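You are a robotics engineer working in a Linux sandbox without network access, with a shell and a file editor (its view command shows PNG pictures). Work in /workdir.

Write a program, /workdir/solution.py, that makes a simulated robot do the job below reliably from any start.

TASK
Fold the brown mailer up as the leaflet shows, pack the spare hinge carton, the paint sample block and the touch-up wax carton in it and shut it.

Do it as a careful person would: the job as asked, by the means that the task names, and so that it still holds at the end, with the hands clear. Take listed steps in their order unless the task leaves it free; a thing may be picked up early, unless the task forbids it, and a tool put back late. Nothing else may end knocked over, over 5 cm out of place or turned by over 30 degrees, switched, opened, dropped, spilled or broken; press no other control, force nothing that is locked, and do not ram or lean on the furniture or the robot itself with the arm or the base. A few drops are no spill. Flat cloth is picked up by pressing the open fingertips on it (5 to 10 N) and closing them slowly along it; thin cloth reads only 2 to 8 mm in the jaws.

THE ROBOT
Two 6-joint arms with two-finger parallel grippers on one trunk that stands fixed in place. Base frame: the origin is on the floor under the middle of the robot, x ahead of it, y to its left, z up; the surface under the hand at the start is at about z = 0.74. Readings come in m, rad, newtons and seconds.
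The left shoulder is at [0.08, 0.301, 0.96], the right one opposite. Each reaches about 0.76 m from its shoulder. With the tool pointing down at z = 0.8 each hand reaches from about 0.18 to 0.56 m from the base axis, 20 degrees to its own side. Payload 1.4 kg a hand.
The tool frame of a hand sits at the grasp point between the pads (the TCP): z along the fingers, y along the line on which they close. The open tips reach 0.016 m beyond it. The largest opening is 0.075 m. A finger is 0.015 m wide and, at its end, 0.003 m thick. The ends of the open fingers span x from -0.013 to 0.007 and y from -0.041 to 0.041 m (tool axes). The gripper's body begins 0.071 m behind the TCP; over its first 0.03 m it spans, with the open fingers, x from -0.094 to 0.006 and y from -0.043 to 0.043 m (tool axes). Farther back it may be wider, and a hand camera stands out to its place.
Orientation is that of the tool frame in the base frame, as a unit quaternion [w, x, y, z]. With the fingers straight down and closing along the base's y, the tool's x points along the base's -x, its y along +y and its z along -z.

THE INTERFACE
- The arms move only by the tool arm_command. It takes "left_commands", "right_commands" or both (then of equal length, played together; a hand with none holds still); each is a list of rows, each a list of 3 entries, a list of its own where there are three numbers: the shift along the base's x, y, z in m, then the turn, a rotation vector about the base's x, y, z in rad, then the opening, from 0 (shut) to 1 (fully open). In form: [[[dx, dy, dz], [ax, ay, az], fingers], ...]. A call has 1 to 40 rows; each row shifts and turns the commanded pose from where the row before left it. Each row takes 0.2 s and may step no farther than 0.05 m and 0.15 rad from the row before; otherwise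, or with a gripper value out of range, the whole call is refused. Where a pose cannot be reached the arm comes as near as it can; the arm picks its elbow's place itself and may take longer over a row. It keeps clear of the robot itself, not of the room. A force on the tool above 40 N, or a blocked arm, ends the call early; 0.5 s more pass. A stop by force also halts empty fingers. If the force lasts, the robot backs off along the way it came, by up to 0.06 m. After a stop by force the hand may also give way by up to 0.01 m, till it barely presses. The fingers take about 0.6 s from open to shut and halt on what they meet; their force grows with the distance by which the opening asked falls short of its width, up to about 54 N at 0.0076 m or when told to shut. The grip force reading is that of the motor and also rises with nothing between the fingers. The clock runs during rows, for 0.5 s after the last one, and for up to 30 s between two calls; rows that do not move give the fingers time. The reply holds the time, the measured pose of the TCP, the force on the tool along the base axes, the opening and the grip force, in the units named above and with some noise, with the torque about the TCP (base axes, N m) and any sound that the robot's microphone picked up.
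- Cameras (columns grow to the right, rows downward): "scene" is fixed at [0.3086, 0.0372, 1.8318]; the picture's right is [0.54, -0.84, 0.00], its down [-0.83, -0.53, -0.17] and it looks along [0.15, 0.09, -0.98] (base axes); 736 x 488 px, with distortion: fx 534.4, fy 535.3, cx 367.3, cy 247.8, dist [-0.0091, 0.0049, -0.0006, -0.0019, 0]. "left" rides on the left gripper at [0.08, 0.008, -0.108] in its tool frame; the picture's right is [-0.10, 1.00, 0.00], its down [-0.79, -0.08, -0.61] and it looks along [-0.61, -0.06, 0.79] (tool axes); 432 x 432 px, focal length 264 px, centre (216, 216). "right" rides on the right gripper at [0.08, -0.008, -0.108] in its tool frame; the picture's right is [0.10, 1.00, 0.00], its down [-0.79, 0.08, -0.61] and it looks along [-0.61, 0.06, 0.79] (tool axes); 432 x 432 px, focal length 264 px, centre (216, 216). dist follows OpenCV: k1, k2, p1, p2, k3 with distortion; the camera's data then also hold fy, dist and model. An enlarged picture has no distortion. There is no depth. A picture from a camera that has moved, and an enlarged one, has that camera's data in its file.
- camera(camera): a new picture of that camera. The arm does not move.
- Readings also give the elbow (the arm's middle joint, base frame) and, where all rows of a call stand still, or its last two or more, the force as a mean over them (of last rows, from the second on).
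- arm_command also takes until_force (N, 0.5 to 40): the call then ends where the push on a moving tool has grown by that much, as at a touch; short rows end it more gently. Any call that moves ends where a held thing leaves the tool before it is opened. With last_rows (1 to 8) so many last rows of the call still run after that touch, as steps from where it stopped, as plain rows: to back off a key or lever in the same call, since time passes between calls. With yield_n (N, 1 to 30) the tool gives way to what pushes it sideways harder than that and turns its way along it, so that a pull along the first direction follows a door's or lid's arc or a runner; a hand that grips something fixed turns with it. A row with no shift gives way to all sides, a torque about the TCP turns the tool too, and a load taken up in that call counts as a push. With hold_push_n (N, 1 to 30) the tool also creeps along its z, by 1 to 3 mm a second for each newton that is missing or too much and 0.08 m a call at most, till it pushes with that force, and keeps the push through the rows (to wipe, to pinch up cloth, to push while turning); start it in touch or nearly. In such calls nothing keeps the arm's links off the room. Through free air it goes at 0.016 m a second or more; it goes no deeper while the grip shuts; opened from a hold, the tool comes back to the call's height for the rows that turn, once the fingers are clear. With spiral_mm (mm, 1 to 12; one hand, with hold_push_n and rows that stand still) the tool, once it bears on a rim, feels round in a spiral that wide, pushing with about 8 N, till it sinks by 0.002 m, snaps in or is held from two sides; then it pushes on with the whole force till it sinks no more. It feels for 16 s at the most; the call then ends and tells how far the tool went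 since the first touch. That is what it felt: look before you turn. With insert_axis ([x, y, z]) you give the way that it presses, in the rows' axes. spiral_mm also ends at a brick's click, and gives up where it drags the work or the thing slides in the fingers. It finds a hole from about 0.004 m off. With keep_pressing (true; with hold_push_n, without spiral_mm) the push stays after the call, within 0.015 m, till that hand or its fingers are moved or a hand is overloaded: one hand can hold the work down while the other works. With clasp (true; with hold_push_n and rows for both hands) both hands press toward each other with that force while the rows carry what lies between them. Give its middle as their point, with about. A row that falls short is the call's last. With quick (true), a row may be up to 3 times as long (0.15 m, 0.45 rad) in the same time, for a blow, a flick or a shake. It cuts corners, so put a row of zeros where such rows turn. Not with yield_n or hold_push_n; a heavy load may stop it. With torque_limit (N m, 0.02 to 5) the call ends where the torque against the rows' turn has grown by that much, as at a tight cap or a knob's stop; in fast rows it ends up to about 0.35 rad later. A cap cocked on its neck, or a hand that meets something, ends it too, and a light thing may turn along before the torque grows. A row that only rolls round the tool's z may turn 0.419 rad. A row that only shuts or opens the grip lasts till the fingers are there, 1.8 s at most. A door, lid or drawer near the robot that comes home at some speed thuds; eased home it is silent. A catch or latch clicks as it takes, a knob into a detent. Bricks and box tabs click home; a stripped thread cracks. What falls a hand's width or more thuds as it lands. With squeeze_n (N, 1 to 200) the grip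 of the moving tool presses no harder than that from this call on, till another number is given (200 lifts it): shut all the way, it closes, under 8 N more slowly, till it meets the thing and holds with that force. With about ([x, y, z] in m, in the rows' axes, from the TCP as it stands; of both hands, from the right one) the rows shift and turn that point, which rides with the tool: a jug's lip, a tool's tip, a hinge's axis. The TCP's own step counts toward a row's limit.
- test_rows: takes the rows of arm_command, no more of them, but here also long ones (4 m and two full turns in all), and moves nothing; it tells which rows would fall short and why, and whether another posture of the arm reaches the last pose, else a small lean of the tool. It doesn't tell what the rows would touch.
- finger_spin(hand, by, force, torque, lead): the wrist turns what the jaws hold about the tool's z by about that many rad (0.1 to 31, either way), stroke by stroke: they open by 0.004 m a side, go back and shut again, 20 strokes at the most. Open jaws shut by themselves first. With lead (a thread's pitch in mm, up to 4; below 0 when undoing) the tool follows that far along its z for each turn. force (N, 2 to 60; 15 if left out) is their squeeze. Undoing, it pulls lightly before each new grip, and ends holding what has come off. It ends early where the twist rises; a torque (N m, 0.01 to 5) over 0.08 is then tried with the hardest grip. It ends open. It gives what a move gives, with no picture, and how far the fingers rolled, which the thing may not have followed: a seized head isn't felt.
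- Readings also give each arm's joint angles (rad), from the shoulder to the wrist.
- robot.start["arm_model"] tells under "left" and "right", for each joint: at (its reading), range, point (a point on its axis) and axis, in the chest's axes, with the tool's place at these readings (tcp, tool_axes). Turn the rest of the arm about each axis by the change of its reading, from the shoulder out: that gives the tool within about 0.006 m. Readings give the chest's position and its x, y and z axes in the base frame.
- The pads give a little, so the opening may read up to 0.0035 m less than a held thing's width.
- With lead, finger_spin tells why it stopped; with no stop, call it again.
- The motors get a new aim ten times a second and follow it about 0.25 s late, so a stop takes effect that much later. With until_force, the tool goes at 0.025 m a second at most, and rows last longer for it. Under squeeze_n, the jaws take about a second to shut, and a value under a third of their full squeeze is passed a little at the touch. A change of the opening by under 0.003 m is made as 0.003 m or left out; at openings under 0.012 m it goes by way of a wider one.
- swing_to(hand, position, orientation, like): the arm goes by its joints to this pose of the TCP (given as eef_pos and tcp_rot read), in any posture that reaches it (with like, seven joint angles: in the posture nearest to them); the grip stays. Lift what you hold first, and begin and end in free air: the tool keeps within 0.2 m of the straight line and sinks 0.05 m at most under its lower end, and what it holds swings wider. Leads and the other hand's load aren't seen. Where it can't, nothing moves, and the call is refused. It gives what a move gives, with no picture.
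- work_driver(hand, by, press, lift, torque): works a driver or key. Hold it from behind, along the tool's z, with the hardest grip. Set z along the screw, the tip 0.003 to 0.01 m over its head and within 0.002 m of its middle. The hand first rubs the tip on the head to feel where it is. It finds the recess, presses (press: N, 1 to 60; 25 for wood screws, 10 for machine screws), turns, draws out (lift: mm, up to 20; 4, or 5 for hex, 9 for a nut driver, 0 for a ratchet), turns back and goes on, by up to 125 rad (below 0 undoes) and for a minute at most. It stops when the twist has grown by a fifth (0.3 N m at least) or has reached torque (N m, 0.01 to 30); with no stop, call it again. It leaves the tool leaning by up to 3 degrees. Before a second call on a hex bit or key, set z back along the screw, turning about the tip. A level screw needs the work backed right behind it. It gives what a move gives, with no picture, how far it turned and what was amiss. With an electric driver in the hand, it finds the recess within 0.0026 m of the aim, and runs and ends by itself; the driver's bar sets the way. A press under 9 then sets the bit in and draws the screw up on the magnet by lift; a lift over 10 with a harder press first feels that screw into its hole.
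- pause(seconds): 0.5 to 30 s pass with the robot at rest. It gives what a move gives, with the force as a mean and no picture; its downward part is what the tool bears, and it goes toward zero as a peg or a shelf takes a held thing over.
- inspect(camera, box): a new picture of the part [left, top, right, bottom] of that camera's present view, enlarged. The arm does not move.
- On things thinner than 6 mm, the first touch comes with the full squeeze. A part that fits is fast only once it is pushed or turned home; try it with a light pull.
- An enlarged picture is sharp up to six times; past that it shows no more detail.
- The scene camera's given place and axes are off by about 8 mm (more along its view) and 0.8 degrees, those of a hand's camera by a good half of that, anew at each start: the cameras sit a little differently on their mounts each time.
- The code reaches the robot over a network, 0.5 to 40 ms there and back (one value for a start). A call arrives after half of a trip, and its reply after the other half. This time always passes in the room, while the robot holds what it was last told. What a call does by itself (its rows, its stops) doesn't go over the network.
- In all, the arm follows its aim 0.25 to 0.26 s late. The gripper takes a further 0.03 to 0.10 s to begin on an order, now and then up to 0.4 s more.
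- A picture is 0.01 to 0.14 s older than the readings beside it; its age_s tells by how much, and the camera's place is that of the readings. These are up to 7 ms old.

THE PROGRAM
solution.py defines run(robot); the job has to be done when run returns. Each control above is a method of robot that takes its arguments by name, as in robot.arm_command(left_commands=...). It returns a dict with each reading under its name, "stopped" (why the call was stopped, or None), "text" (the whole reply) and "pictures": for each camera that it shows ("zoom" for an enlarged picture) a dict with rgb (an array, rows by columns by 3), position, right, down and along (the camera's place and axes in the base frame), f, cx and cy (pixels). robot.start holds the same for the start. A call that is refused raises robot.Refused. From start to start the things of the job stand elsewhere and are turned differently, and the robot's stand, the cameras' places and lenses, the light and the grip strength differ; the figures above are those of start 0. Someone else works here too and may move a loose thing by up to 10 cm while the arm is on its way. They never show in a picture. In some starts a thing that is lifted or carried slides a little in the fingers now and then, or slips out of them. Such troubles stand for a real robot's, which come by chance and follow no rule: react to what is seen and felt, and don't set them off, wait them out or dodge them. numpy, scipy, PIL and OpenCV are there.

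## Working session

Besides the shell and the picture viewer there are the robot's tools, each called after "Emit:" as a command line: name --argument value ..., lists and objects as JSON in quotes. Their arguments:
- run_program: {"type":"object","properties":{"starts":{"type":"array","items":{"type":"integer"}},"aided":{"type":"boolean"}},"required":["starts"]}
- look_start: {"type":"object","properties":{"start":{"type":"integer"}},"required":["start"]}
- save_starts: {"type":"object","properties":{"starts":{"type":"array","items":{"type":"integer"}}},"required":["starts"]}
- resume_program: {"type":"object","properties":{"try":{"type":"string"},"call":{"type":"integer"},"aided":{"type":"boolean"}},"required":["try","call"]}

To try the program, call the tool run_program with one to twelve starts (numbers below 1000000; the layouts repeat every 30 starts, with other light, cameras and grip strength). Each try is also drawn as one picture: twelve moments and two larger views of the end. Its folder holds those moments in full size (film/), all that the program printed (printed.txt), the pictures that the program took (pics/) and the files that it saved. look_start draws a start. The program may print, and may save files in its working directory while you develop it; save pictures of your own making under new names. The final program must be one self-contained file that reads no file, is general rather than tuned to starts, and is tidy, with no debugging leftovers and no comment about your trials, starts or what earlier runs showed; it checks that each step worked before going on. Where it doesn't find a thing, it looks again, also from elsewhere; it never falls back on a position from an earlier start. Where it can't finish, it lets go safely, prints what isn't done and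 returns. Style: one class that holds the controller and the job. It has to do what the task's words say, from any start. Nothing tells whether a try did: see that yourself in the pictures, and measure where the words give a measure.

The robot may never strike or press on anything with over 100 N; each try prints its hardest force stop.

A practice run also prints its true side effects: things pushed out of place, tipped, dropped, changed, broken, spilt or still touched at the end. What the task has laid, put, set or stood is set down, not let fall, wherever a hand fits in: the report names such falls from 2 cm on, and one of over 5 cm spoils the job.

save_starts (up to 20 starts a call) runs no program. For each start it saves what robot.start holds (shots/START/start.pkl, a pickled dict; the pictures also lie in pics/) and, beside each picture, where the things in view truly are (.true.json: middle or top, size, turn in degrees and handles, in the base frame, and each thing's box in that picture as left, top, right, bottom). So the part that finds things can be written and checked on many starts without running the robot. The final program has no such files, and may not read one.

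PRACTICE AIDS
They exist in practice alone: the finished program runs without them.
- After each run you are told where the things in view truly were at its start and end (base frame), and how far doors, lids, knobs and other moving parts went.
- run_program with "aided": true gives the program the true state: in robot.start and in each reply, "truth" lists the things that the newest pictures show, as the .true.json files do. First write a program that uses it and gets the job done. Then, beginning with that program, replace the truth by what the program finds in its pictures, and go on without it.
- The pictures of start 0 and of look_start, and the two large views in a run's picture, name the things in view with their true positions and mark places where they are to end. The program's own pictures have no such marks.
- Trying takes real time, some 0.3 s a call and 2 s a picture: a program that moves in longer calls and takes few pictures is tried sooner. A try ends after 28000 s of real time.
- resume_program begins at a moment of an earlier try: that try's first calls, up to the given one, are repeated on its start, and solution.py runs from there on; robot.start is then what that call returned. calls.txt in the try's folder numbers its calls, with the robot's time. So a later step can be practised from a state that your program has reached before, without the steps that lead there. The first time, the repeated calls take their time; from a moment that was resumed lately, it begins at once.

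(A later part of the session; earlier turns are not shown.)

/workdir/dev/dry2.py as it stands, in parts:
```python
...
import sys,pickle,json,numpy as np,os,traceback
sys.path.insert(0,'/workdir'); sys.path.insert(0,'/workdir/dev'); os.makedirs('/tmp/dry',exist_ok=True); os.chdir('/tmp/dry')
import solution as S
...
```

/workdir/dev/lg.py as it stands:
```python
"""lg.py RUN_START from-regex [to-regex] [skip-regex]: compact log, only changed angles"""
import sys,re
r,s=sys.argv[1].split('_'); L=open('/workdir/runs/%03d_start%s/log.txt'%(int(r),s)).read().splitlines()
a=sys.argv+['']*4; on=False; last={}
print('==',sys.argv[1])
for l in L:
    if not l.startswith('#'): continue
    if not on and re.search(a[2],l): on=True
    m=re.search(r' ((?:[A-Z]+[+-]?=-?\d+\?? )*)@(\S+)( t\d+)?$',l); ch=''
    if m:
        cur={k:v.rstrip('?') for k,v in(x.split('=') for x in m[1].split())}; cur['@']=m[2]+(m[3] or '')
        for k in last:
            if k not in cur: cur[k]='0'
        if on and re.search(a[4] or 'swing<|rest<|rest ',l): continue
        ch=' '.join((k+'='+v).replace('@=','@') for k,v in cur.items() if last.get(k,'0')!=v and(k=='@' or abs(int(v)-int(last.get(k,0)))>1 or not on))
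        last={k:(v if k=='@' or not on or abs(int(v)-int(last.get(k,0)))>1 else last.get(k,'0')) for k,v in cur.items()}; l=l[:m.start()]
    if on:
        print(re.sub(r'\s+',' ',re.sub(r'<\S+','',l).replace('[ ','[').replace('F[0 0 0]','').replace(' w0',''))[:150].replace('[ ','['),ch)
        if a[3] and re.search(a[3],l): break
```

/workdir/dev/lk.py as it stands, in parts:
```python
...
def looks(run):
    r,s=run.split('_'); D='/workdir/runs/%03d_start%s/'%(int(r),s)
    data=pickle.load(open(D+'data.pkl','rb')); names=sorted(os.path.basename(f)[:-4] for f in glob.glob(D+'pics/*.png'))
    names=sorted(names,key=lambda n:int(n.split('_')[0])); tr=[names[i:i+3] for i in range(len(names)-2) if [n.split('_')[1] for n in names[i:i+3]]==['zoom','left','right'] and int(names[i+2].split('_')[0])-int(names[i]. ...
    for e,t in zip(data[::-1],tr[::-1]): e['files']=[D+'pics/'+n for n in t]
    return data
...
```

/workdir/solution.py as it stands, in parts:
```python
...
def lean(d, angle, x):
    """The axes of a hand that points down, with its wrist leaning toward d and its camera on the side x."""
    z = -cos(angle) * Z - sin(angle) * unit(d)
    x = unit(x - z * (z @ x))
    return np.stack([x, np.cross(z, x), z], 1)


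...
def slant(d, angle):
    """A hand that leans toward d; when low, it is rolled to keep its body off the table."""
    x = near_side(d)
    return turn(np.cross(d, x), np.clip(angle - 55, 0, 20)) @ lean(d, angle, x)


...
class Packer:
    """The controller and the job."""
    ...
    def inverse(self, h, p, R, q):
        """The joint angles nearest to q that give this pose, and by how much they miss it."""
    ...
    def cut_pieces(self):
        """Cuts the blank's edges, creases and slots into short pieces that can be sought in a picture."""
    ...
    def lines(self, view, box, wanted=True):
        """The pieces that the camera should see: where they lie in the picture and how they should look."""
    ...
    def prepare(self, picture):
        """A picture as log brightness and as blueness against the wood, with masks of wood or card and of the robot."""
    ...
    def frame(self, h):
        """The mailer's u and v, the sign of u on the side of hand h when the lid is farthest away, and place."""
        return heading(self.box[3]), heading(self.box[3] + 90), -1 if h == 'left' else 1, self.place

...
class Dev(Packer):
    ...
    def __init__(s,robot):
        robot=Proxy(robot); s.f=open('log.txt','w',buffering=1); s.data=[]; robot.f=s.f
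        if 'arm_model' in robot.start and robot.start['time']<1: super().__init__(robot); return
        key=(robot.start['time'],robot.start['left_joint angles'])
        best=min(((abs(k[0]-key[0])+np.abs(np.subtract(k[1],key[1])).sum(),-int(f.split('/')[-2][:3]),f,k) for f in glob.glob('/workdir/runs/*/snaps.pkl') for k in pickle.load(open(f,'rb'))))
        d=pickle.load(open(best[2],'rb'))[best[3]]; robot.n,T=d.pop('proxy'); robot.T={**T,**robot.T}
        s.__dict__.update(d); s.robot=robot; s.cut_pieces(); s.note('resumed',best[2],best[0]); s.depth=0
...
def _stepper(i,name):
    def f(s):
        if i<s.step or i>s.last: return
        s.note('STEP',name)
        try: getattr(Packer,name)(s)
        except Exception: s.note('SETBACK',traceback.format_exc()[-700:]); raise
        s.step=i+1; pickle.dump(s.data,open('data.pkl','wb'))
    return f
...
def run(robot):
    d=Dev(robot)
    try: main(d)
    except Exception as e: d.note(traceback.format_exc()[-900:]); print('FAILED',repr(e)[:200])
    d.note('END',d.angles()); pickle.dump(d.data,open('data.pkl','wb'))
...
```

```bash
cd /workdir; for s in 2 6; do echo == $s; grep -E "LOOK|TROUBLE|SQUARED|PACKED|STEP|STOP|END" runs/121_start$s/log.txt | cut -c1-150 | sed 's/|.*@/| @/' ; done
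```

```text
== 2
#0 STEP get_ready
#83 LOOK0 s s214 0s 0,0/0.0  | @397,41/-126
#104 LOOK1 s s210 0s 0,0/0.0  | @397,41/-126
#116 LOOK2 s s211 0s 0,0/0.0  | @397,41/-126
#119 STEP raise_walls
#126 LOOK3 s s199 2s 1,1/0.4  | @372,-16/-78
#134 LOOK4 s s187 2s 1,1/0.8  | @370,-43/-41
#142 LOOK5 s s189 2s 1,1/0.5  | @393,-58/-11
#150 LOOK6 s s188 2s 1,1/0.7  | @418,-62/-2
#163 LOOK7 sl s233 1s 1,1/0.7 L:10(38) | @418,-62/-2
#173 LOOK8 slr s390 2s 0,2/0.4  | @420,-65/-2
#184 LOOK9 s s126 0s 1,1/0.5  | @419,-64/-2
#199 LOOK10 slr s206 3s 0,1/0.5  | @422,-64/-2
#203 STEP fold_ears
#210 LOOK11 s s150 0s 1,1/0.1  | @409,8/-56
#218 LOOK12 s s181 0s 1,1/0.5  | @404,10/-88
#246 LOOK13 sr s243 1s 1,0/0.5  | @404,10/-88
#269 LOOK14 sr s230 1s 0,0/0.5  | @404,10/-88
#297 LOOK15 sl s207 1s 1,0/0.5  | @404,10/-88
#320 LOOK16 sl s217 1s 1,0/0.5  | @404,10/-88
#323 STEP fold_sides
#340 LOOK17 sr s200 1s 1,0/-0.0  | @404,17/-87
#345 LOOK18 sr s201 0s 1,1/0.0  | @404,17/-87
#353 LOOK19 sr s183 0s 1,1/0.1  | @404,17/-87
#361 LOOK20 sr s193 0s 0,1/0.1  | @405,17/-87
#362 SQUARED 88.1 88.3 [87.8 88.5]
#371 STOP stopped in row 3 (right hand): the held thing left the tool; the commanded pose is now the measured one [-0.19, 0.073, 0.0, 2.154, 0.862, 0.
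#372 STOP stopped in row 3 (right hand): the held thing left the tool; the commanded pose is now the measured one [-0.197, 0.08, 0.0, 2.154, 0.862, 0.
#381 LOOK21 slr s434 2s 0,0/0.5 FE+:95(90) T+:86(81) I+:93(99) | @407,16/-87
#391 LOOK22 slr s443 1s 0,1/0.4 FE+:96(90) T+:86(93) I+:93(86) | @412,15/-84
#409 LOOK23 sl s222 1s 0,1/0.3 I+:90(86) | @410,5/-84
#419 STOP stopped in row 2 (left hand): the held thing left the tool; the commanded pose is now the measured one [0.644, 0.709, 0.0, 1.726, 0.6, 1.927
#420 STOP stopped in row 7 (left hand): the held thing left the tool; the commanded pose is now the measured one [0.6, 0.634, 0.0, 1.857, 0.48, 1.862,
#429 LOOK24 slr s434 1s 0,0/-0.0 T-:85(80) I+:90(86) | @410,7/-84
#439 LOOK25 slr s438 0s 1,0/0.5 T-:85(93) I-:99(86) I+:90(86) | @413,8/
#440 STEP pack_goods
#455 LOOK26 slr s389 0s 1,1/0.4 I+:90(86) | @413,8/-87
#457 PACKED spare hinge carton True (array([44,  1]), 0)
#472 LOOK27 slr s379 0s 1,1/0.4 I+:90(86) | @413,8/-87
#474 PACKED paint sample block True (array([-40,   1]), -1)
#493 LOOK28 slr s372 0s 0,1/0.4 I+:90(86) | @414,7/-87
#495 PACKED touch-up wax carton True (array([0, 2]), 1)
#495 STEP fold_lid
#500 LOOK29 sl s225 0s 1,0/-0.3 I+:90(86) | @414,8/-86
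#512 LOOK30 sl s174 1s 0,1/-0.2 I+:90(86) | @414,8/-86
#532 LOOK31 sl s196 1s 1,1/-0.2  | @414,8/-86
#540 LOOK32 sr s214 0s 0,0/-0.4  | @415,8/-86
#552 LOOK33 sr s174 1s 0,1/0.0  | @416,8/-86
#572 LOOK34 sr s211 1s 1,1/0.1  | @416,8/-86
#594 LOOK35 sr s173 1s 1,0/0.1  | @416,9/-86
#595 STEP shut_lid
#619 LOOK36 sl s135 1s 1,0/0.1 TF:121(135) | FW=91 BW=91 L=69 TF=135 FE-=90? BE-=90? W-=94 O-=90? T-=93? I-=86? FE+=90 BE+=90 W+=95 O+=90 T+=93 I+=86 
#624 STOP stopped in row 4 (right hand): the held thing left the tool; the commanded pose is now the measured one [0.38, 0.648, 0.0, 1.637, 0.609, 1.0
#637 LOOK37 slr s289 2s 1,0/0.3  | @420,8/-86
#641 END FW=89? BW=91? L=91? TF=89? FE-=90? BE-=90? W-=93? O-=90? T-=93? I-=86? FE+=90? BE+=90? W+=95? O+=90? T+=93? I+=86? @420,8/-86
== 6
#0 STEP get_ready
#80 LOOK0 s s188 0s 0,0/-0.0  | @362,178/-152
#101 LOOK1 s s185 0s 0,0/-0.1  | @362,178/-152
#113 LOOK2 s s188 0s 0,0/-0.0  | @362,178/-152
#117 STEP raise_walls
#125 LOOK3 s s186 12s 1,-1/0.7  | @363,62/-152
#133 LOOK4 s s203 2s 1,0/0.7  | @380,-19/-136
#141 LOOK5 s s201 2s 2,0/0.1  | @368,-46/-82
#149 LOOK6 s s199 2s 2,1/0.1  | @416,-38/-47
#157 LOOK7 s s194 2s 2,1/0.4  | @429,-55/-21
#165 LOOK8 s s199 2s 2,0/0.7  | @449,-60/-9
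#173 LOOK9 s s198 2s 2,1/0.0  | @455,-70/-1
#186 LOOK10 sl s239 1s 2,1/-0.1 L:8(36) | @455,-70/-1
#196 LOOK11 slr s386 2s 2,0/-0.1  | @455,-69/-1
#207 LOOK12 s s106 0s 1,1/0.6  | @454,-68/-2
#222 LOOK13 slr s178 3s 2,1/-0.1  | @452,-62/-1
#226 STEP fold_ears
#233 LOOK14 s s114 0s 1,0/0.2  | @416,-9/-56
#241 LOOK15 s s156 0s 2,0/-0.1  | @417,-4/-90
#269 LOOK16 sr s222 1s 1,0/-0.0  | @417,-4/-90
#292 LOOK17 sr s215 1s 2,0/-0.2  | @417,-4/-90
#320 LOOK18 sl s220 1s 1,0/-0.2  | @417,-4/-90
#343 LOOK19 sl s241 1s 1,0/-0.2  | @417,-4/-90
#346 STEP fold_sides
#351 STOP stopped in row 11 (right hand): the force on the tool passed its limit at 40 N (the readings are from after the stop); the commanded pose is
#351 TROUBLE raise the right side stopped in row 11 (right hand): the force on the tool passed its limit at 40 N (the readings are from after the stop
#365 LOOK20 s s166 3s 1,0/0.6 O-:-3(1) T-:8(0) I+:24(1) | @419,4/-93
#385 LOOK21 sr s181 2s 2,0/0.3 T-:7(0) O+:31(39) I+:20(1) | @418,11/-93
#390 LOOK22 sr s142 0s 2,1/0.2 T-:8(0) O+:32(39) I+:16(1) | @418,11/-93
#398 LOOK23 sr s144 0s 3,1/0.1 T-:7(0) I+:9(1) | @418,11/-93
#399 SQUARED 87.9 87.0 [87.8 86.8]
#408 STOP stopped in row 6 (right hand): the held thing left the tool; the commanded pose is now the measured one [-0.192, 0.204, 0.0, 1.991, 0.887, 0
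#417 LOOK24 slr s430 2s 2,0/-0.1 T-:4(0) FE+:94(90) T+:91(81) | @417,12/-93
#427 LOOK25 slr s439 1s 1,0/0.5 FE+:94(90) BE+:94(90) I+:96(86) | @420,11/-92
#445 LOOK26 sl s207 1s 2,0/-0.0  | @413,2/-92
#454 STOP stopped in row 11 (left hand): the held thing left the tool; the commanded pose is now the measured one [0.663, 0.686, 0.0, 1.782, 0.464, 1.
#464 LOOK27 slr s410 2s 0,0/0.7 T-:87(80) I-:95(99) | @406,5/-94
#474 LOOK28 slr s415 0s 1,0/0.6 T-:88(93) I-:94(86) | @409,6/-96
#475 STEP pack_goods
#490 LOOK29 slr s367 0s 1,0/0.6  | @409,6/-96
#492 PACKED spare hinge carton True (array([42, -1]), -2)
#507 LOOK30 slr s353 0s 1,0/0.5 FW:91(89) | @409,6/-96
#509 PACKED paint sample block True (array([-41,  -2]), -2)
#518 TROUBLE pack the touch-up wax carton there is no way to the mailer for the touch-up wax carton pack<pack
#533 LOOK31 s s107 1s 2,1/0.6  | @409,4/-96
#556 TROUBLE pack the touch-up wax carton there is no way to the mailer for the touch-up wax carton pack<pack
#570 LOOK32 s s109 1s 2,1/-0.3  | @410,4/-95
#582 TROUBLE pack the touch-up wax carton there is no way to the mailer for the touch-up wax carton pack<pack
#597 LOOK33 s s109 2s 2,1/-0.2  | @410,4/-95
#609 TROUBLE pack the touch-up wax carton there is no way to the mailer for the touch-up wax carton pack<pack
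#624 LOOK34 s s108 1s 2,1/-0.3  | @410,4/-95
#636 TROUBLE pack the touch-up wax carton there is no way to the mailer for the touch-up wax carton pack<pack
#651 LOOK35 s s106 1s 2,1/-0.3  | @410,4/-95
#665 LOOK36 s s108 2s 2,1/-0.3  | @410,4/-95
#665 STEP pack_goods
#666 PACKED spare hinge carton True (array([53,  0]), 3)
#667 PACKED paint sample block True (array([-67,   2]), -3)
#678 TROUBLE pack the touch-up wax carton there is no way to the mailer for the touch-up wax carton pack<pack
#693 LOOK37 s s108 2s 2,1/-0.2  | @410,3/-95
#705 TROUBLE pack the touch-up wax carton there is no way to the mailer for the touch-up wax carton pack<pack
#720 LOOK38 s s104 1s 2,1/-0.2  | @410,3/-95
#732 TROUBLE pack the touch-up wax carton there is no way to the mailer for the touch-up wax carton pack<pack
#747 LOOK39 s s106 1s 2,1/-0.3  | @411,6/-95
#769 LOOK40 slr s331 0s 2,0/0.8  | @411,7/-96
#771 PACKED touch-up wax carton True (array([ 0, -2]), -1)
#774 LOOK41 slr s343 0s 2,0/0.7  | @411,7/-96
#774 STEP fold_lid
#779 LOOK42 sl s189 0s 1,0/0.6  | @412,7/-96
#791 LOOK43 sl s158 1s 2,1/0.0  | @413,6/-96
#811 LOOK44 sl s187 1s 2,0/0.0  | @413,6/-96
#819 LOOK45 sr s209 0s 1,0/0.5  | @412,5/-97
#831 LOOK46 sr s173 1s 1,1/-0.0  | @413,5/-96
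#851 LOOK47 sr s196 1s 2,0/0.1  | @413,5/-96
#873 LOOK48 sr s174 1s 2,1/0.1 FW:92(90) | @4
#876 LOOK49 sr s170 0s 2,1/0.3 FW:92(90) | @4
#876 STEP shut_lid
#895 STOP stopped in row 1 (right hand): the held thing left the tool; the commanded pose is now the measured one [-0.166, 0.264, 0.0, 1.908, 0.942, 0
#901 LOOK50 sl s126 1s 3,0/0.5 BW:93(91) TF:155(136) | FW=90 BW=91 L=70 TF=136 FE-=90? BE-=90? W-=93 O-=90? T-=93 I-=86 FE+=90? BE+=90? W+=94 O+=90 T+
#906 STOP stopped in row 4 (right hand): the held thing left the tool; the commanded pose is now the measured one [0.396, 0.668, 0.0, 1.585, 0.67, 0.9
#919 LOOK51 slr s218 2s 4,0/0.1 BW:94(91) L:87(70) TF:87(103) | FW=90 BW=91? L=70 TF=103 FE-=90? BE-=90? W-=93 O-=90 T-=93 I-=86 FE+=90? BE+=90? W+=94
#923 END FW=90? BW=91? L=70? TF=103? FE-=90? BE-=90? W-=93? O-=90? T-=93? I-=86? FE+=90? BE+=90? W+=94? O+=90? T+=93? I+=87? @414,5/-97
```

View /workdir/runs/121_start2/film.png

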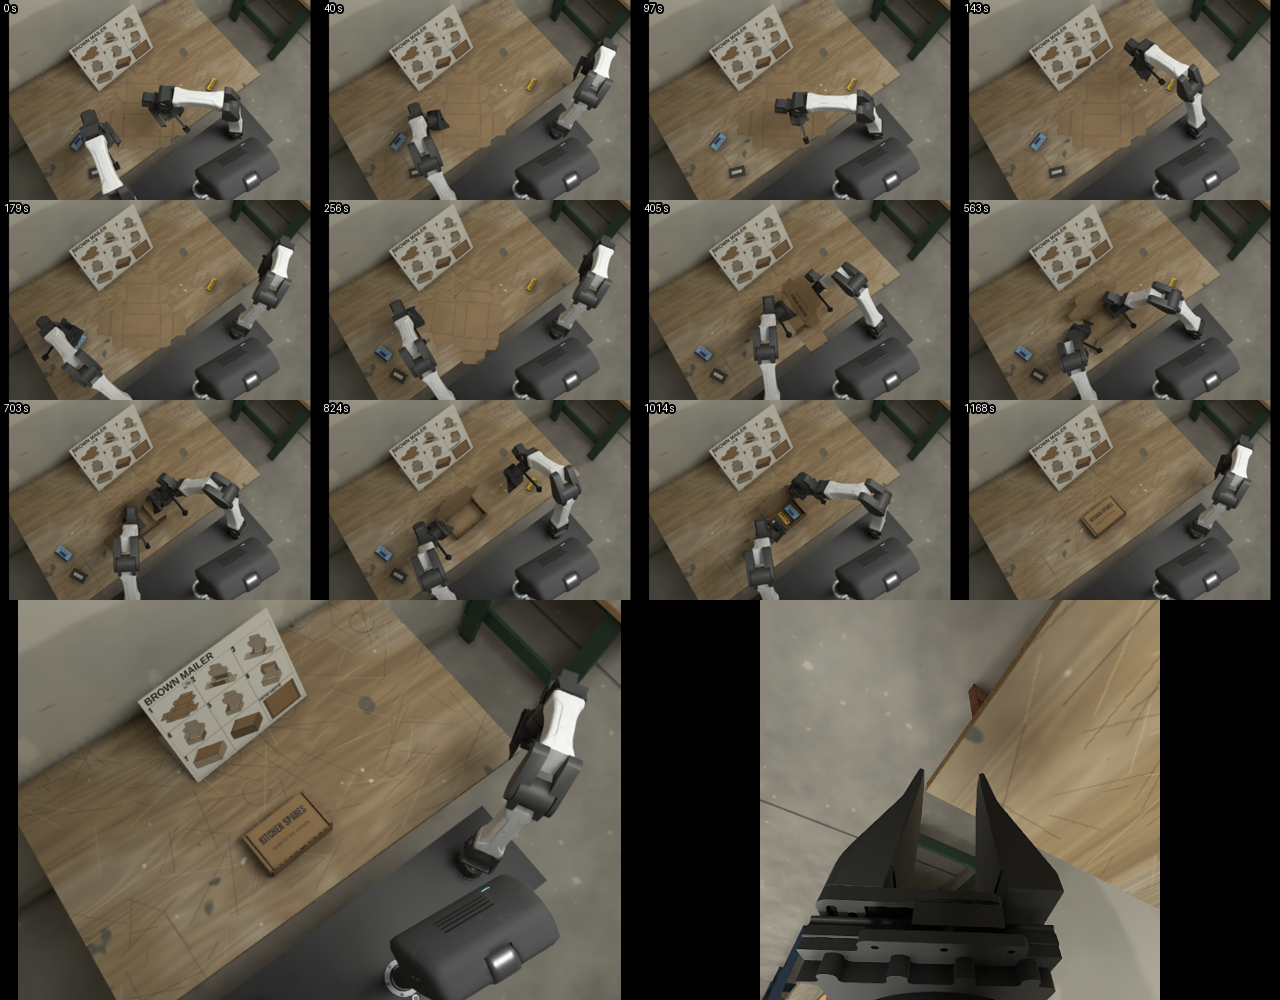

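```bash
cd /workdir; for s in 3 4; do echo == $s; grep -E "LOOK|TROUBLE|SQUARED|PACKED|STEP|STOP|END" runs/121_start$s/log.txt | cut -c1-170 | sed 's/|.*@/| @/' | grep -v "cannot reach \[0.4[56]" | awk '{k=$0; sub(/^#[0-9]+ LOOK[0-9]+/,"",k); print}' | head -$([ $s = 3 ] && echo 200 || echo 16) | awk 'NR<22 || NR>52'; done
```

```text
== 3
#0 STEP get_ready
#81 LOOK0 s s195 0s 0,0/0.1  | @428,-28/-24
#101 LOOK1 s s196 0s 0,0/0.1  | @428,-28/-24
#113 LOOK2 s s198 0s 0,0/0.1  | @428,-28/-24
#125 LOOK3 s s194 0s 0,0/0.1  | @428,-28/-24
#129 STEP raise_walls
#136 LOOK4 s s192 2s 0,1/0.6  | @445,-45/-5
#144 LOOK5 s s194 2s 0,1/-0.0  | @431,-55/0
#169 LOOK6 s s199 3s 0,1/-0.2 L:9(37) W-:-4(0) O-:174(0) O+:-4(0) I+:6(-0) | @430,-56/0
#187 LOOK7 s s209 3s 0,1/-0.3 L:9(37) O-:174(0) O+:-6(0) T+:26(-0) I+:-13(-0) | @430,-56/0
#205 LOOK8 s s215 3s -1,1/-0.4 L:9(37) O-:175(0) T-:5(-0) O+:-6(0) T+:27(-0) I+:-13(-0) | @430,-56/0
#223 LOOK9 s s212 3s 0,0/0.4 L:9(37) O-:175(0) T-:9(-0) O+:-6(0) T+:27(-0) I+:-13(-0) | @429,-56/-1
#224 TROUBLE fold the long walls could not bend the back wall ensure<fold
#237 LOOK10 s s214 3s 0,0/0.5 L:9(37) O-:173(0) T-:11(-0) O+:-6(0) T+:27(-0) I+:-13(-0) | @429,-56/-1
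#255 LOOK11 s s210 3s 0,1/0.3 L:9(37) O-:173(0) T-:7(-0) O+:-7(0) T+:30(-0) I+:-14(-0) | @428,-57/-1
#273 LOOK12 s s209 3s -1,1/0.2 O-:174(0) T-:7(-0) O+:-6(0) T+:30(-0) I+:-17(-0) | @428,-57/-1
#291 LOOK13 s s209 3s 0,1/0.0 O-:171(0) T-:5(-0) O+:-7(0) T+:34(-0) I+:-16(-0) | @427,-58/-1
#292 TROUBLE fold the long walls could not bend the back wall ensure<fold
#305 LOOK14 s s201 3s 0,1/0.0 O-:164(0) I-:-5(-0) O+:-7(0) T+:35(-0) I+:-17(-0) | @427,-58/-1
#323 LOOK15 s s213 3s 0,1/-0.1 O-:175(0) T-:7(-0) O+:-6(0) T+:35(-0) I+:-23(-0) | @426,-58/-1
#341 LOOK16 s s214 3s 0,1/-0.2 O-:176(0) T-:5(-0) O+:-6(0) T+:36(-0) I+:-24(-0) | @425,-58/-1
#740 STEP raise_walls
#757 LOOK41 s s216 3s -1,1/-0.2 W-:-6(0) O-:172(0) T-:44(-0) I-:-31(-0) O+:-5(0) T+:37(-0) I+:-25(-0) | @416,-64/-3
#775 LOOK42 s s210 3s 0,1/-0.3 W-:-6(0) O-:172(0) T-:45(-0) I-:-33(-0) O+:-4(0) T+:35(-0) I+:-27(-0) | @415,-64/-3
#793 LOOK43 s s213 3s 0,1/-0.4 W-:-4(0) O-:172(0) T-:48(-0) I-:-37(-0) O+:-6(0) T+:35(-0) I+:-23(-0) | @414,-64/-3
#794 TROUBLE fold the long walls could not bend the back wall ensure<fold
#807 LOOK44 s s209 3s 0,1/-0.4 W-:-6(0) O-:168(0) T-:47(-0) I-:-38(-0) O+:-6(0) T+:36(-0) I+:-24(-0) | @414,-64/-3
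#825 LOOK45 s s214 3s 0,0/0.5 FW:2(0) W-:-6(0) O-:171(0) T-:46(-0) I-:-44(-0) O+:-7(0) T+:40(-0) I+:-24(-0) | @414,-64/-4
#843 LOOK46 s s214 3s 0,1/0.4 W-:-6(0) O-:173(0) T-:43(-0) I-:-45(-0) O+:-5(0) T+:39(-0) I+:-27(-0) | @413,-65/-4
#861 LOOK47 s s210 3s -1,1/0.3 TF:-4(1) W-:-4(0) O-:170(0) T-:39(-0) I-:-45(-0) O+:-5(0) T+:37(-0) I+:-27(-0) | @413,-65/-4
#862 TROUBLE fold the long walls could not bend the back wall ensure<fold
#875 LOOK48 s s209 3s -1,1/0.3 W-:-6(0) O-:171(0) T-:40(-0) I-:-46(-0) O+:-5(0) T+:37(-0) I+:-27(-0) | @413,-65/-4
#883 LOOK49 s s216 3s 0,1/-0.1 BW:1(-2) W-:-6(0) O-:173(0) T-:42(-0) I-:-45(-0) O+:-5(0) T+:37(-0) I+:-27(-0) | @430,-60/3 t1
#897 LOOK50 slr s439 2s 0,1/0.5 W-:-5(0) O-:177(0) T-:44(-0) I-:-42(-0) T+:34(-0) I+:-30(-0) | @431,-62/2
#908 LOOK51 s s119 0s 0,1/0.1 W-:-5(0) O-:175(0) T-:43(-0) I-:-43(-0) T+:33(-0) I+:-31(-0) | @431,-61/2
#923 LOOK52 slr s210 4s 1,1/-0.3 O-:178(0) T-:43(-0) I-:-42(-0) T+:33(-0) I+:-31(-0) | @431,-57/3
#928 LOOK53 s s124 0s 1,1/-0.3 O-:176(0) T-:44(-0) I-:-42(-0) T+:33(-0) I+:-31(-0) | @431,-57/3
#928 STEP fold_ears
#935 LOOK54 s s185 0s 0,0/0.1 O-:175(0) T-:44(-0) I-:-42(-0) T+:33(0) I+:-31(-0) | @395,3/-52
#943 LOOK55 s s206 0s 0,0/-0.3 O-:175(0) T-:43(-0) I-:-43(-0) T+:33(-0) I+:-30(-0) | @391,8/-88
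#971 LOOK56 sr s295 2s 0,0/-0.2 O-:175(0) T-:42(-0) I-:-44(-0) T+:31(-0) I+:-31(-0) | @391,8/-88
#994 LOOK57 sr s304 1s 0,0/-0.3 O-:176(0) T-:42(-0) I-:-43(-0) T+:30(-0) I+:-30(-0) | @391,8/-88
#1022 LOOK58 sl s244 1s 0,0/-0.3 O-:177(0) T-:43(-0) I-:-43(-0) T+:31(-0) I+:-29(-0) | @391,8/-88
#1045 LOOK59 sl s252 1s -1,0/-0.3 O-:177(0) T-:43(0) I-:-43(-0) T+:31(-0) I+:-30(-0) | @392,8/-88
#1051 LOOK60 slr s506 1s -1,0/-0.3 O-:177(0) T-:43(0) I-:-42(-0) T+:30(-0) I+:-29(-0) | @392,8/-88
#1051 STEP fold_sides
#1068 LOOK61 sr s287 2s 0,0/0.3 O-:176(0) T-:43(-0) I-:-42(-0) T+:31(1) I+:-27(1) | @389,11/-88
#1073 LOOK62 sr s221 0s 0,0/0.3 O-:175(0) T-:43(-0) I-:-43(-0) T+:30(1) I+:-27(1) | @389,11/-88
#1081 LOOK63 sr s214 0s 0,0/0.3 O-:175(0) T-:43(-0) I-:-43(-0) T+:30(1) I+:-26(1) | @389,11/-88
#1082 SQUARED 87.9 86.9 [87.9 87.4]
#1091 STOP stopped in row 3 (right hand): the held thing left the tool; the commanded pose is now the measured one [-0.162, 0.065, 0.0, 2.182, 0.888, 0.915, -0.188] [0.70
#1092 STOP stopped in row 4 (right hand): the held thing left the tool; the commanded pose is now the measured one [-0.171, 0.07, 0.0, 2.173, 0.894, 0.913, -0.199] [0.674
#1093 STOP stopped in row 4 (right hand): the held thing left the tool; the commanded pose is now the measured one [-0.171, 0.075, 0.0, 2.168, 0.899, 0.911, -0.199] [0.65
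#1102 LOOK64 slr s478 2s -1,0/0.5 O-:176(0) T-:42(0) I-:-43(-0) T+:89(81) | @390,9/-88
#1112 LOOK65 slr s506 1s 0,0/-0.4 O-:177(0) T-:41(0) I-:-44(-0) I+:99(86) | @393,8/-85
#1134 LOOK66 slr s468 2s -1,1/0.6 O-:92(0) T-:90(0) I-:95(0) | @386,12/-88
#1144 LOOK67 slr s476 0s -1,1/0.5 O-:93(-0) T-:91(0) I-:94(0) | @391,13/-91
#1154 LOOK68 slr s463 0s 0,0/-0.2 O-:93(-0) T-:92(0) I-:94(0) | @395,14/-93
#1165 LOOK69 slr s476 0s -1,0/0.1 O-:92(-0) T-:93(0) I-:94(0) | @400,15/-96
#1169 LOOK70 slr s451 0s -1,0/0.1 O-:90(-0) T-:90(0) I-:90(0) | @400,15/-96
#1169 STEP pack_goods
#1184 LOOK71 slr s403 0s -1,0/0.1 O-:90(0) T-:90(0) I-:90(0) | @400,15/-96
#1186 PACKED spare hinge carton True (array([44,  1]), -1)
#1201 LOOK72 slr s385 0s -1,0/0.1 O-:90(0) T-:90(0) I-:90(0) | @400,15/-96
#1203 PACKED paint sample block True (array([-40,   3]), 0)
#1222 LOOK73 slr s378 0s -1,0/0.2 O-:90(0) T-:90(0) I-:90(0) | @400,13/-96
#1224 PACKED touch-up wax carton True (array([0, 0]), 0)
#1227 LOOK74 slr s375 0s -1,0/0.2 O-:90(0) T-:90(0) I-:90(0) | @400,13/-96
#1227 STEP fold_lid
#1232 LOOK75 sl s209 0s 0,0/0.2 O-:90(0) T-:90(0) I-:90(0) | @399,13/-96
#1244 LOOK76 sl s186 1s 0,0/0.3 O-:90(0) T-:90(0) I-:90(0) | @401,12/-97
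#1244 TROUBLE fold the left wing the left hand cannot reach [0.52 0.21 0.87] swing<flatten_wing<wing
#1259 LOOK77 s s140 1s 0,0/0.6 O-:90(0) T-:90(0) I-:90(0) T+:90(95) I+:90(85) | @401,11/-97
#1267 LOOK78 sl s205 0s 0,0/0.7 O-:90(0) T-:90(0) I-:90(0) T+:90(95) I+:90(85) | @401,11/-97
#1267 TROUBLE fold the left wing the left hand cannot reach [0.52 0.21 0.87] swing<flatten_wing<wing
#1281 LOOK79 s s138 1s 0,0/0.3 O-:90(0) T-:90(0) I-:90(0) T+:90(95) I+:90(85) | @402,10/-96
#1289 LOOK80 sl s199 0s 0,1/0.6 O-:90(0) T-:90(0) I-:90(0) T+:90(95) I+:90(85) | @400,10/-96
#1289 TROUBLE fold the left wing the left hand cannot reach [0.52 0.21 0.87] swing<flatten_wing<wing
#1303 LOOK81 s s141 1s 0,1/0.2 O-:90(0) T-:90(0) I-:90(0) T+:90(95) I+:90(85) | @401,9/-95
#1316 END FW=90? BW=88? L=2? FE-=91? BE-=89? W-=50? FE+=90? BE+=90? O+=90? T+=95? I+=85? @401,9/-95
== 4
#0 STEP get_ready
#80 LOOK0 s s191 0s 0,0/-0.0  | @491,58/-170
#98 LOOK1 s s193 0s 0,0/0.0  | @491,58/-170
#110 LOOK2 s s199 0s 0,0/-0.0  | @491,58/-170
#118 LOOK3 sl s229 0s 0,0/0.0  | @491,58/-170
#130 LOOK4 s s196 0s 0,0/0.0  | @491,58/-170
#146 LOOK5 s s198 0s 0,0/0.0  | @491,58/-170
#149 STEP raise_walls
#156 LOOK6 s s205 2s 1,-1/0.9  | @445,-11/-125
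#164 LOOK7 s s201 2s 1,-1/0.4  | @436,-40/-84
#172 LOOK8 s s197 2s 2,-1/0.5  | @451,-35/-48
#180 LOOK9 s s184 2s 1,0/1.0  | @452,-46/-16
#188 LOOK10 s s182 2s 1,0/0.3  | @465,-55/-9
#196 LOOK11 s s184 2s 1,0/0.1  | @460,-56/-7
#204 LOOK12 s s179 2s 1,0/0.5  | @453,-59/-5
#212 LOOK13 s s186 2s 2,0/0.1  | @445,-63/-2
```

```bash
cd /workdir; python3 dev/lg.py 121_4 'TRY lift the lid' 'TROUBLE' | head -40;  python3 dev/lg.py 121_6 'STEP fold_sides' 'TROUBLE';  python3 dev/lg.py 121_6 'STEP shut_lid' 'END'; python3 dev/lg.py 121_2 'STEP shut_lid' 'END'
```

```text
== 121_4
#213 TRY lift the lid 
#215 press r e[-9 -1 -3]  
#216 press r e[-4 3 4] F[0 2 -18]  
#218 pry_lid l e[-3 -1 2] F[0 0 -4] w75  
#219 pry_lid l e[-4 3 -2] F[0 -9 0] w75  
#221 pry_lid l e[-6 2 -3] F[0 -8 -4] w75  L=38 TF=7
#222 pry_lid l e[0 1 -2] w75  TF=0
#222 TROUBLE lift the lid the left hand cannot reach [0.46 0.3 0.86] swing 
== 121_6
#346 STEP fold_sides 
#346 TRY roll the right side in 
#346 TRY raise the right side 
#348 grip_front l e[4 1 0] w3  FW=81 @415,-5/-92
#349 raise_side l e[0 1 -3] w3  FW=68 @421,-7/-92 t15
#350 slip_under r e[1 -2 -6]  
#351 STOP stopped in row 11 (right hand): the force on the tool passed its limit at 40 N (the readings are from after the stop); the commanded pose is 
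#351 slip_under r e[1 -24 1] F[0 1 -2]  @421,-6/-92 t15
#351 TROUBLE raise the right side stopped in row 11 (right hand): the force on the tool passed its limit at 40 N (the readings are from after the stop 
== 121_6
#876 STEP shut_lid 
#876 TRY shut the lid 
#878 track r e[1 4 0] w45  
#879 track r e[-6 -3 -6] w45  
#880 track r e[4 -4 1] F[0 0 1] w45  TF=85
#881 track r e[5 1 4] F[0 0 -1] w50  L=-21 TF=91
#882 track r e[4 1 2] F[0 0 -2] w54  L=-18 TF=109
#883 track r e[2 2 2] F[-1 0 -3] w50  L=-16 TF=121
#884 track r e[-5 -1 -7] F[-1 0 -4] w44  L=-18 TF=133
#885 track r e[6 -1 8] F[-1 0 -2] w33  L=-9
#886 track r e[-12 -3 -6] F[-1 0 -3] w33  L=12 TF=139
#887 track r e[-9 -5 -9] F[0 0 -2] w33  L=21
#888 track r e[-5 -5 -7] F[0 0 -2] w33  L=25
#889 leave_front l e[4 -5 5] w35  L=21 TF=141 @415,5/-99
#891 track r e[-2 -5 -3] F[0 0 -1] w33  L=29 @412,5/-99
#892 track r e[-2 -5 -2] F[0 0 -1] w33  L=38 @411,5/-99
#893 track r e[-2 -4 -4] F[0 1 -2] w33  L=48
#894 track r e[-1 -3 -4] F[1 1 -2] w33  L=55 @412,7/-99
#895 STOP stopped in row 1 (right hand): the held thing left the tool; the commanded pose is now the measured one [-0.166, 0.264, 0.0, 1.908, 0.942, 0 
#896 track r e[1 -2 2] F[1 1 -1] w33  L=57 TF=139
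#897 track r e[2 -1 4] F[1 1 -2] w33  L=62
#898 track r e[1 -1 1] F[1 2 -2] w33  L=68 TF=137 @413,7/-99
#899 track r e[0 -1 -1] F[1 2 -2] w33  L=70
#901 LOOK50 sl s126 1s 3,0/0.5 BW:93(91) TF:155(136) | 
#903 track l e[0 3 1]  TF=135
#904 track l e[1 -1 1] F[0 -1 -1]  
#905 press_lid l e[-3 4 -7] F[0 -1 -3]  L=72
#906 STOP stopped in row 4 (right hand): the held thing left the tool; the commanded pose is now the measured one [0.396, 0.668, 0.0, 1.585, 0.67, 0.9 
#907 press_lid r e[8 5 7] w33  TF=103 @415,5/-97
#909 press_lid l e[2 0 -5] F[-1 0 -3]  L=77 TF=101
#910 press_lid l e[3 1 -3] F[-1 0 -6]  L=81 TF=98
#911 press_lid l e[7 1 7] F[0 0 -8]  
#912 press_lid l e[9 0 10] F[0 0 -12]  @414,5/-97
#913 press_lid l e[8 0 9] F[0 0 -20]  
#915 press_lid l e[1 -1 -2]  L=70 TF=103
#916 stand_by l e[3 2 0]  
#919 LOOK51 slr s218 2s 4,0/0.1 BW:94(91) L:87(70) TF:87(103) | 
#920 SNAP shut the lid 
#923 END 
== 121_2
#595 STEP shut_lid 
#595 TRY shut the lid 
#597 track r e[3 1 1] w46  @416,8/-86
#598 track r e[-7 -4 -13] w46  
#599 track r e[1 -2 3] F[0 0 1] w46  
#600 track r e[3 2 7] w51  TF=89
#601 track r e[7 3 3] F[0 0 -2] w50  TF=106
#602 track r e[4 3 1] F[-1 0 -3] w50  L=-19 TF=121
#603 track r e[-8 -1 -7] F[-1 0 -4] w44  TF=133
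#604 track r e[5 -1 7] F[0 0 -2] w33  L=-8
#605 track r e[-13 -3 -4] F[-1 0 -3] w33  L=11 TF=136
#606 track r e[-12 -4 -7] F[0 0 -3] w33  L=22
#607 track r e[-8 -4 -6] F[1 0 -2] w33  L=26 TF=138
#608 leave_front l e[7 -7 8] w35  L=22 TF=140 @420,9/-88
#610 track r e[-2 -2 -3] F[1 0 -2] w33  L=31
#611 track r e[-2 -3 -3] F[1 0 -2] w33  L=40 TF=138 @419,9/-88
#612 track r e[-2 -2 -4] F[1 1 -2] w33  L=49
#613 track r e[-2 -2 -5] F[1 1 -2] w33  L=57
#614 track r e[1 -1 1] F[1 0 -2] w33  L=59 @419,10/-88
#615 track r e[3 0 4] F[1 1 -2] w33  L=62 @420,10/-88
#616 track r e[2 0 4] F[1 1 -2] w33  L=67 TF=136
#617 track r e[1 0 2] F[1 1 -3] w33  L=69
#619 LOOK36 sl s135 1s 1,0/0.1 TF:121(135) | 
#621 track l e[-1 2 0]  TF=134
#622 track l e[1 1 -1]  
#623 press_lid l e[-3 2 -6] F[0 0 -2]  L=72
#624 STOP stopped in row 4 (right hand): the held thing left the tool; the commanded pose is now the measured one [0.38, 0.648, 0.0, 1.637, 0.609, 1.0 
#625 press_lid r e[9 4 5] w33  TF=103 @422,7/-86
#627 press_lid l e[1 -1 -5] F[-1 0 -3]  L=78 TF=100
#628 press_lid l e[1 2 -5] F[-1 0 -6]  L=84 TF=95 @420,8/-86
#629 press_lid l e[3 4 -6] F[0 0 -8]  FW=89 L=91 TF=89
#630 press_lid l e[4 4 -2] F[0 0 -12]  
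#631 press_lid l e[3 3 -1] F[0 0 -20]  
#633 press_lid l e[2 2 -2]  
#634 stand_by l e[4 1 0]  
#637 LOOK37 slr s289 2s 1,0/0.3 | 
#638 SNAP shut the lid 
#641 END 
```

```bash
cd /workdir; cat > dev/snap.py <<'EOF'
import sys,pickle,glob,re,os,numpy as np,cv2
sys.path.insert(0,'/workdir'); os.makedirs('/tmp/dry',exist_ok=True); os.chdir('/tmp/dry')
import solution as S
def folder(run):
    r,s=run.split('_'); return '/workdir/runs/%03d_start%s/'%(int(r),s)
def snaps(run): return list(pickle.load(open(folder(run)+'snaps.pkl','rb')).values())
def load(run,n):
    """the state at the last snapshot up to call n"""
    L=snaps(run); e=[x for x in L if x['proxy'][0]<=n] or L[:1]
    d=S.Packer.__new__(S.Packer); d.__dict__.update(e[-1]); d.cut_pieces(); return d
def data(run): return pickle.load(open(folder(run)+'data.pkl','rb'))
def views(d,e):
    out=[]
    for v in e['views']:
        p=dict(v['pic']); p['rgb']=cv2.imdecode(p['png'],1); w=d.prepare(p); w.eye,w.axes,w.rgb=v['eye'],v['axes'],p['rgb']; out.append(w)
    return out
def draw(d,vs,box,true=None,size=480):
    out=[]
    for v in vs:
        k=size/v.rgb.shape[0]; im=cv2.resize(np.ascontiguousarray(v.rgb[...,::-1]),None,fx=k,fy=k); im=np.clip(im*(110/np.median(im)),0,255).astype(np.uint8)
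        for b,c in((true,(0,255,0)),(box,(0,0,255))):
            if b is not None:
                for a,q in d.lines(v,b).pixels*k*16: cv2.line(im,tuple((a-8).astype(int)),tuple((q-8).astype(int)),c,1,cv2.LINE_AA,4)
        out.append(im)
    return np.hstack(out)
EOF
cat > /tmp/t.py <<'EOF'
import sys; sys.path.insert(0,'/workdir/dev')
from snap import *
d=load('121_4',240); print(d.arms['left'].limits, d.arms['left'].offset, d.arms['right'].offset)
U,V,s,P=d.frame('left'); print(d.inverse('left',P(0,0.36,0.12),S.slant(V,55),np.array([0.2,0.8,1.5,1,1,0])))
d=load('121_3',1260); U,V,s,P=d.frame('left'); print(d.inverse('left',np.array([.52,.21,.87]),S.lean(s*U,55,-s*U),np.array([0.2,0.8,1.5,1,1,1.5])),d.arms['left'].offset)
d=load('121_6',510); print(d.goods, d.table, d.arms['right'].offset)
e=data('121_6')[51]; vs=views(d,e); cv2.imwrite('/tmp/a.png',np.vstack([draw(d,vs,None,None,400),draw(d,vs,e['got'],e['true'],400)]))
EOF
python3 /tmp/t.py; grep "#351 STOP" runs/121_start6/log.txt | cut -c150-
```

```text
[[-2.583 -1.536  0.035 -1.536  0.035 -2.059]
 [ 3.019  2.059  3.054  1.536  3.107  2.059]] [ 0.008  0.01   0.001  0.002  0.004 -0.036] [-0.018  0.014 -0.002  0.022 -0.042 -0.04 ]
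(array([-0.307,  1.131,  0.889,  1.538,  0.702, -0.569]), np.float64(0.01873980897125364))
(array([-0.17 ,  1.285,  0.687,  1.465,  0.681,  1.072]), np.float64(0.03365324771057001)) [ 0.008  0.012 -0.006 -0.071 -0.027  0.012]
{'spare hinge carton': None, 'paint sample block': None, 'touch-up wax carton': (array([ 0.513, -0.45 ,  0.74 ]), 161.02959442138672)} namespace(near=np.float64(0.18), far=np.float64(0.6950000000000001)) [0.01  0.    0.003 0.035 0.003 0.004]
s [0.869, 0.593, 0.0, 1.662, 0.745, 1.67, -0.717] [-0.241, 0.942, 0.0, 1.738, 0.707, 0.653, -0.368]
```

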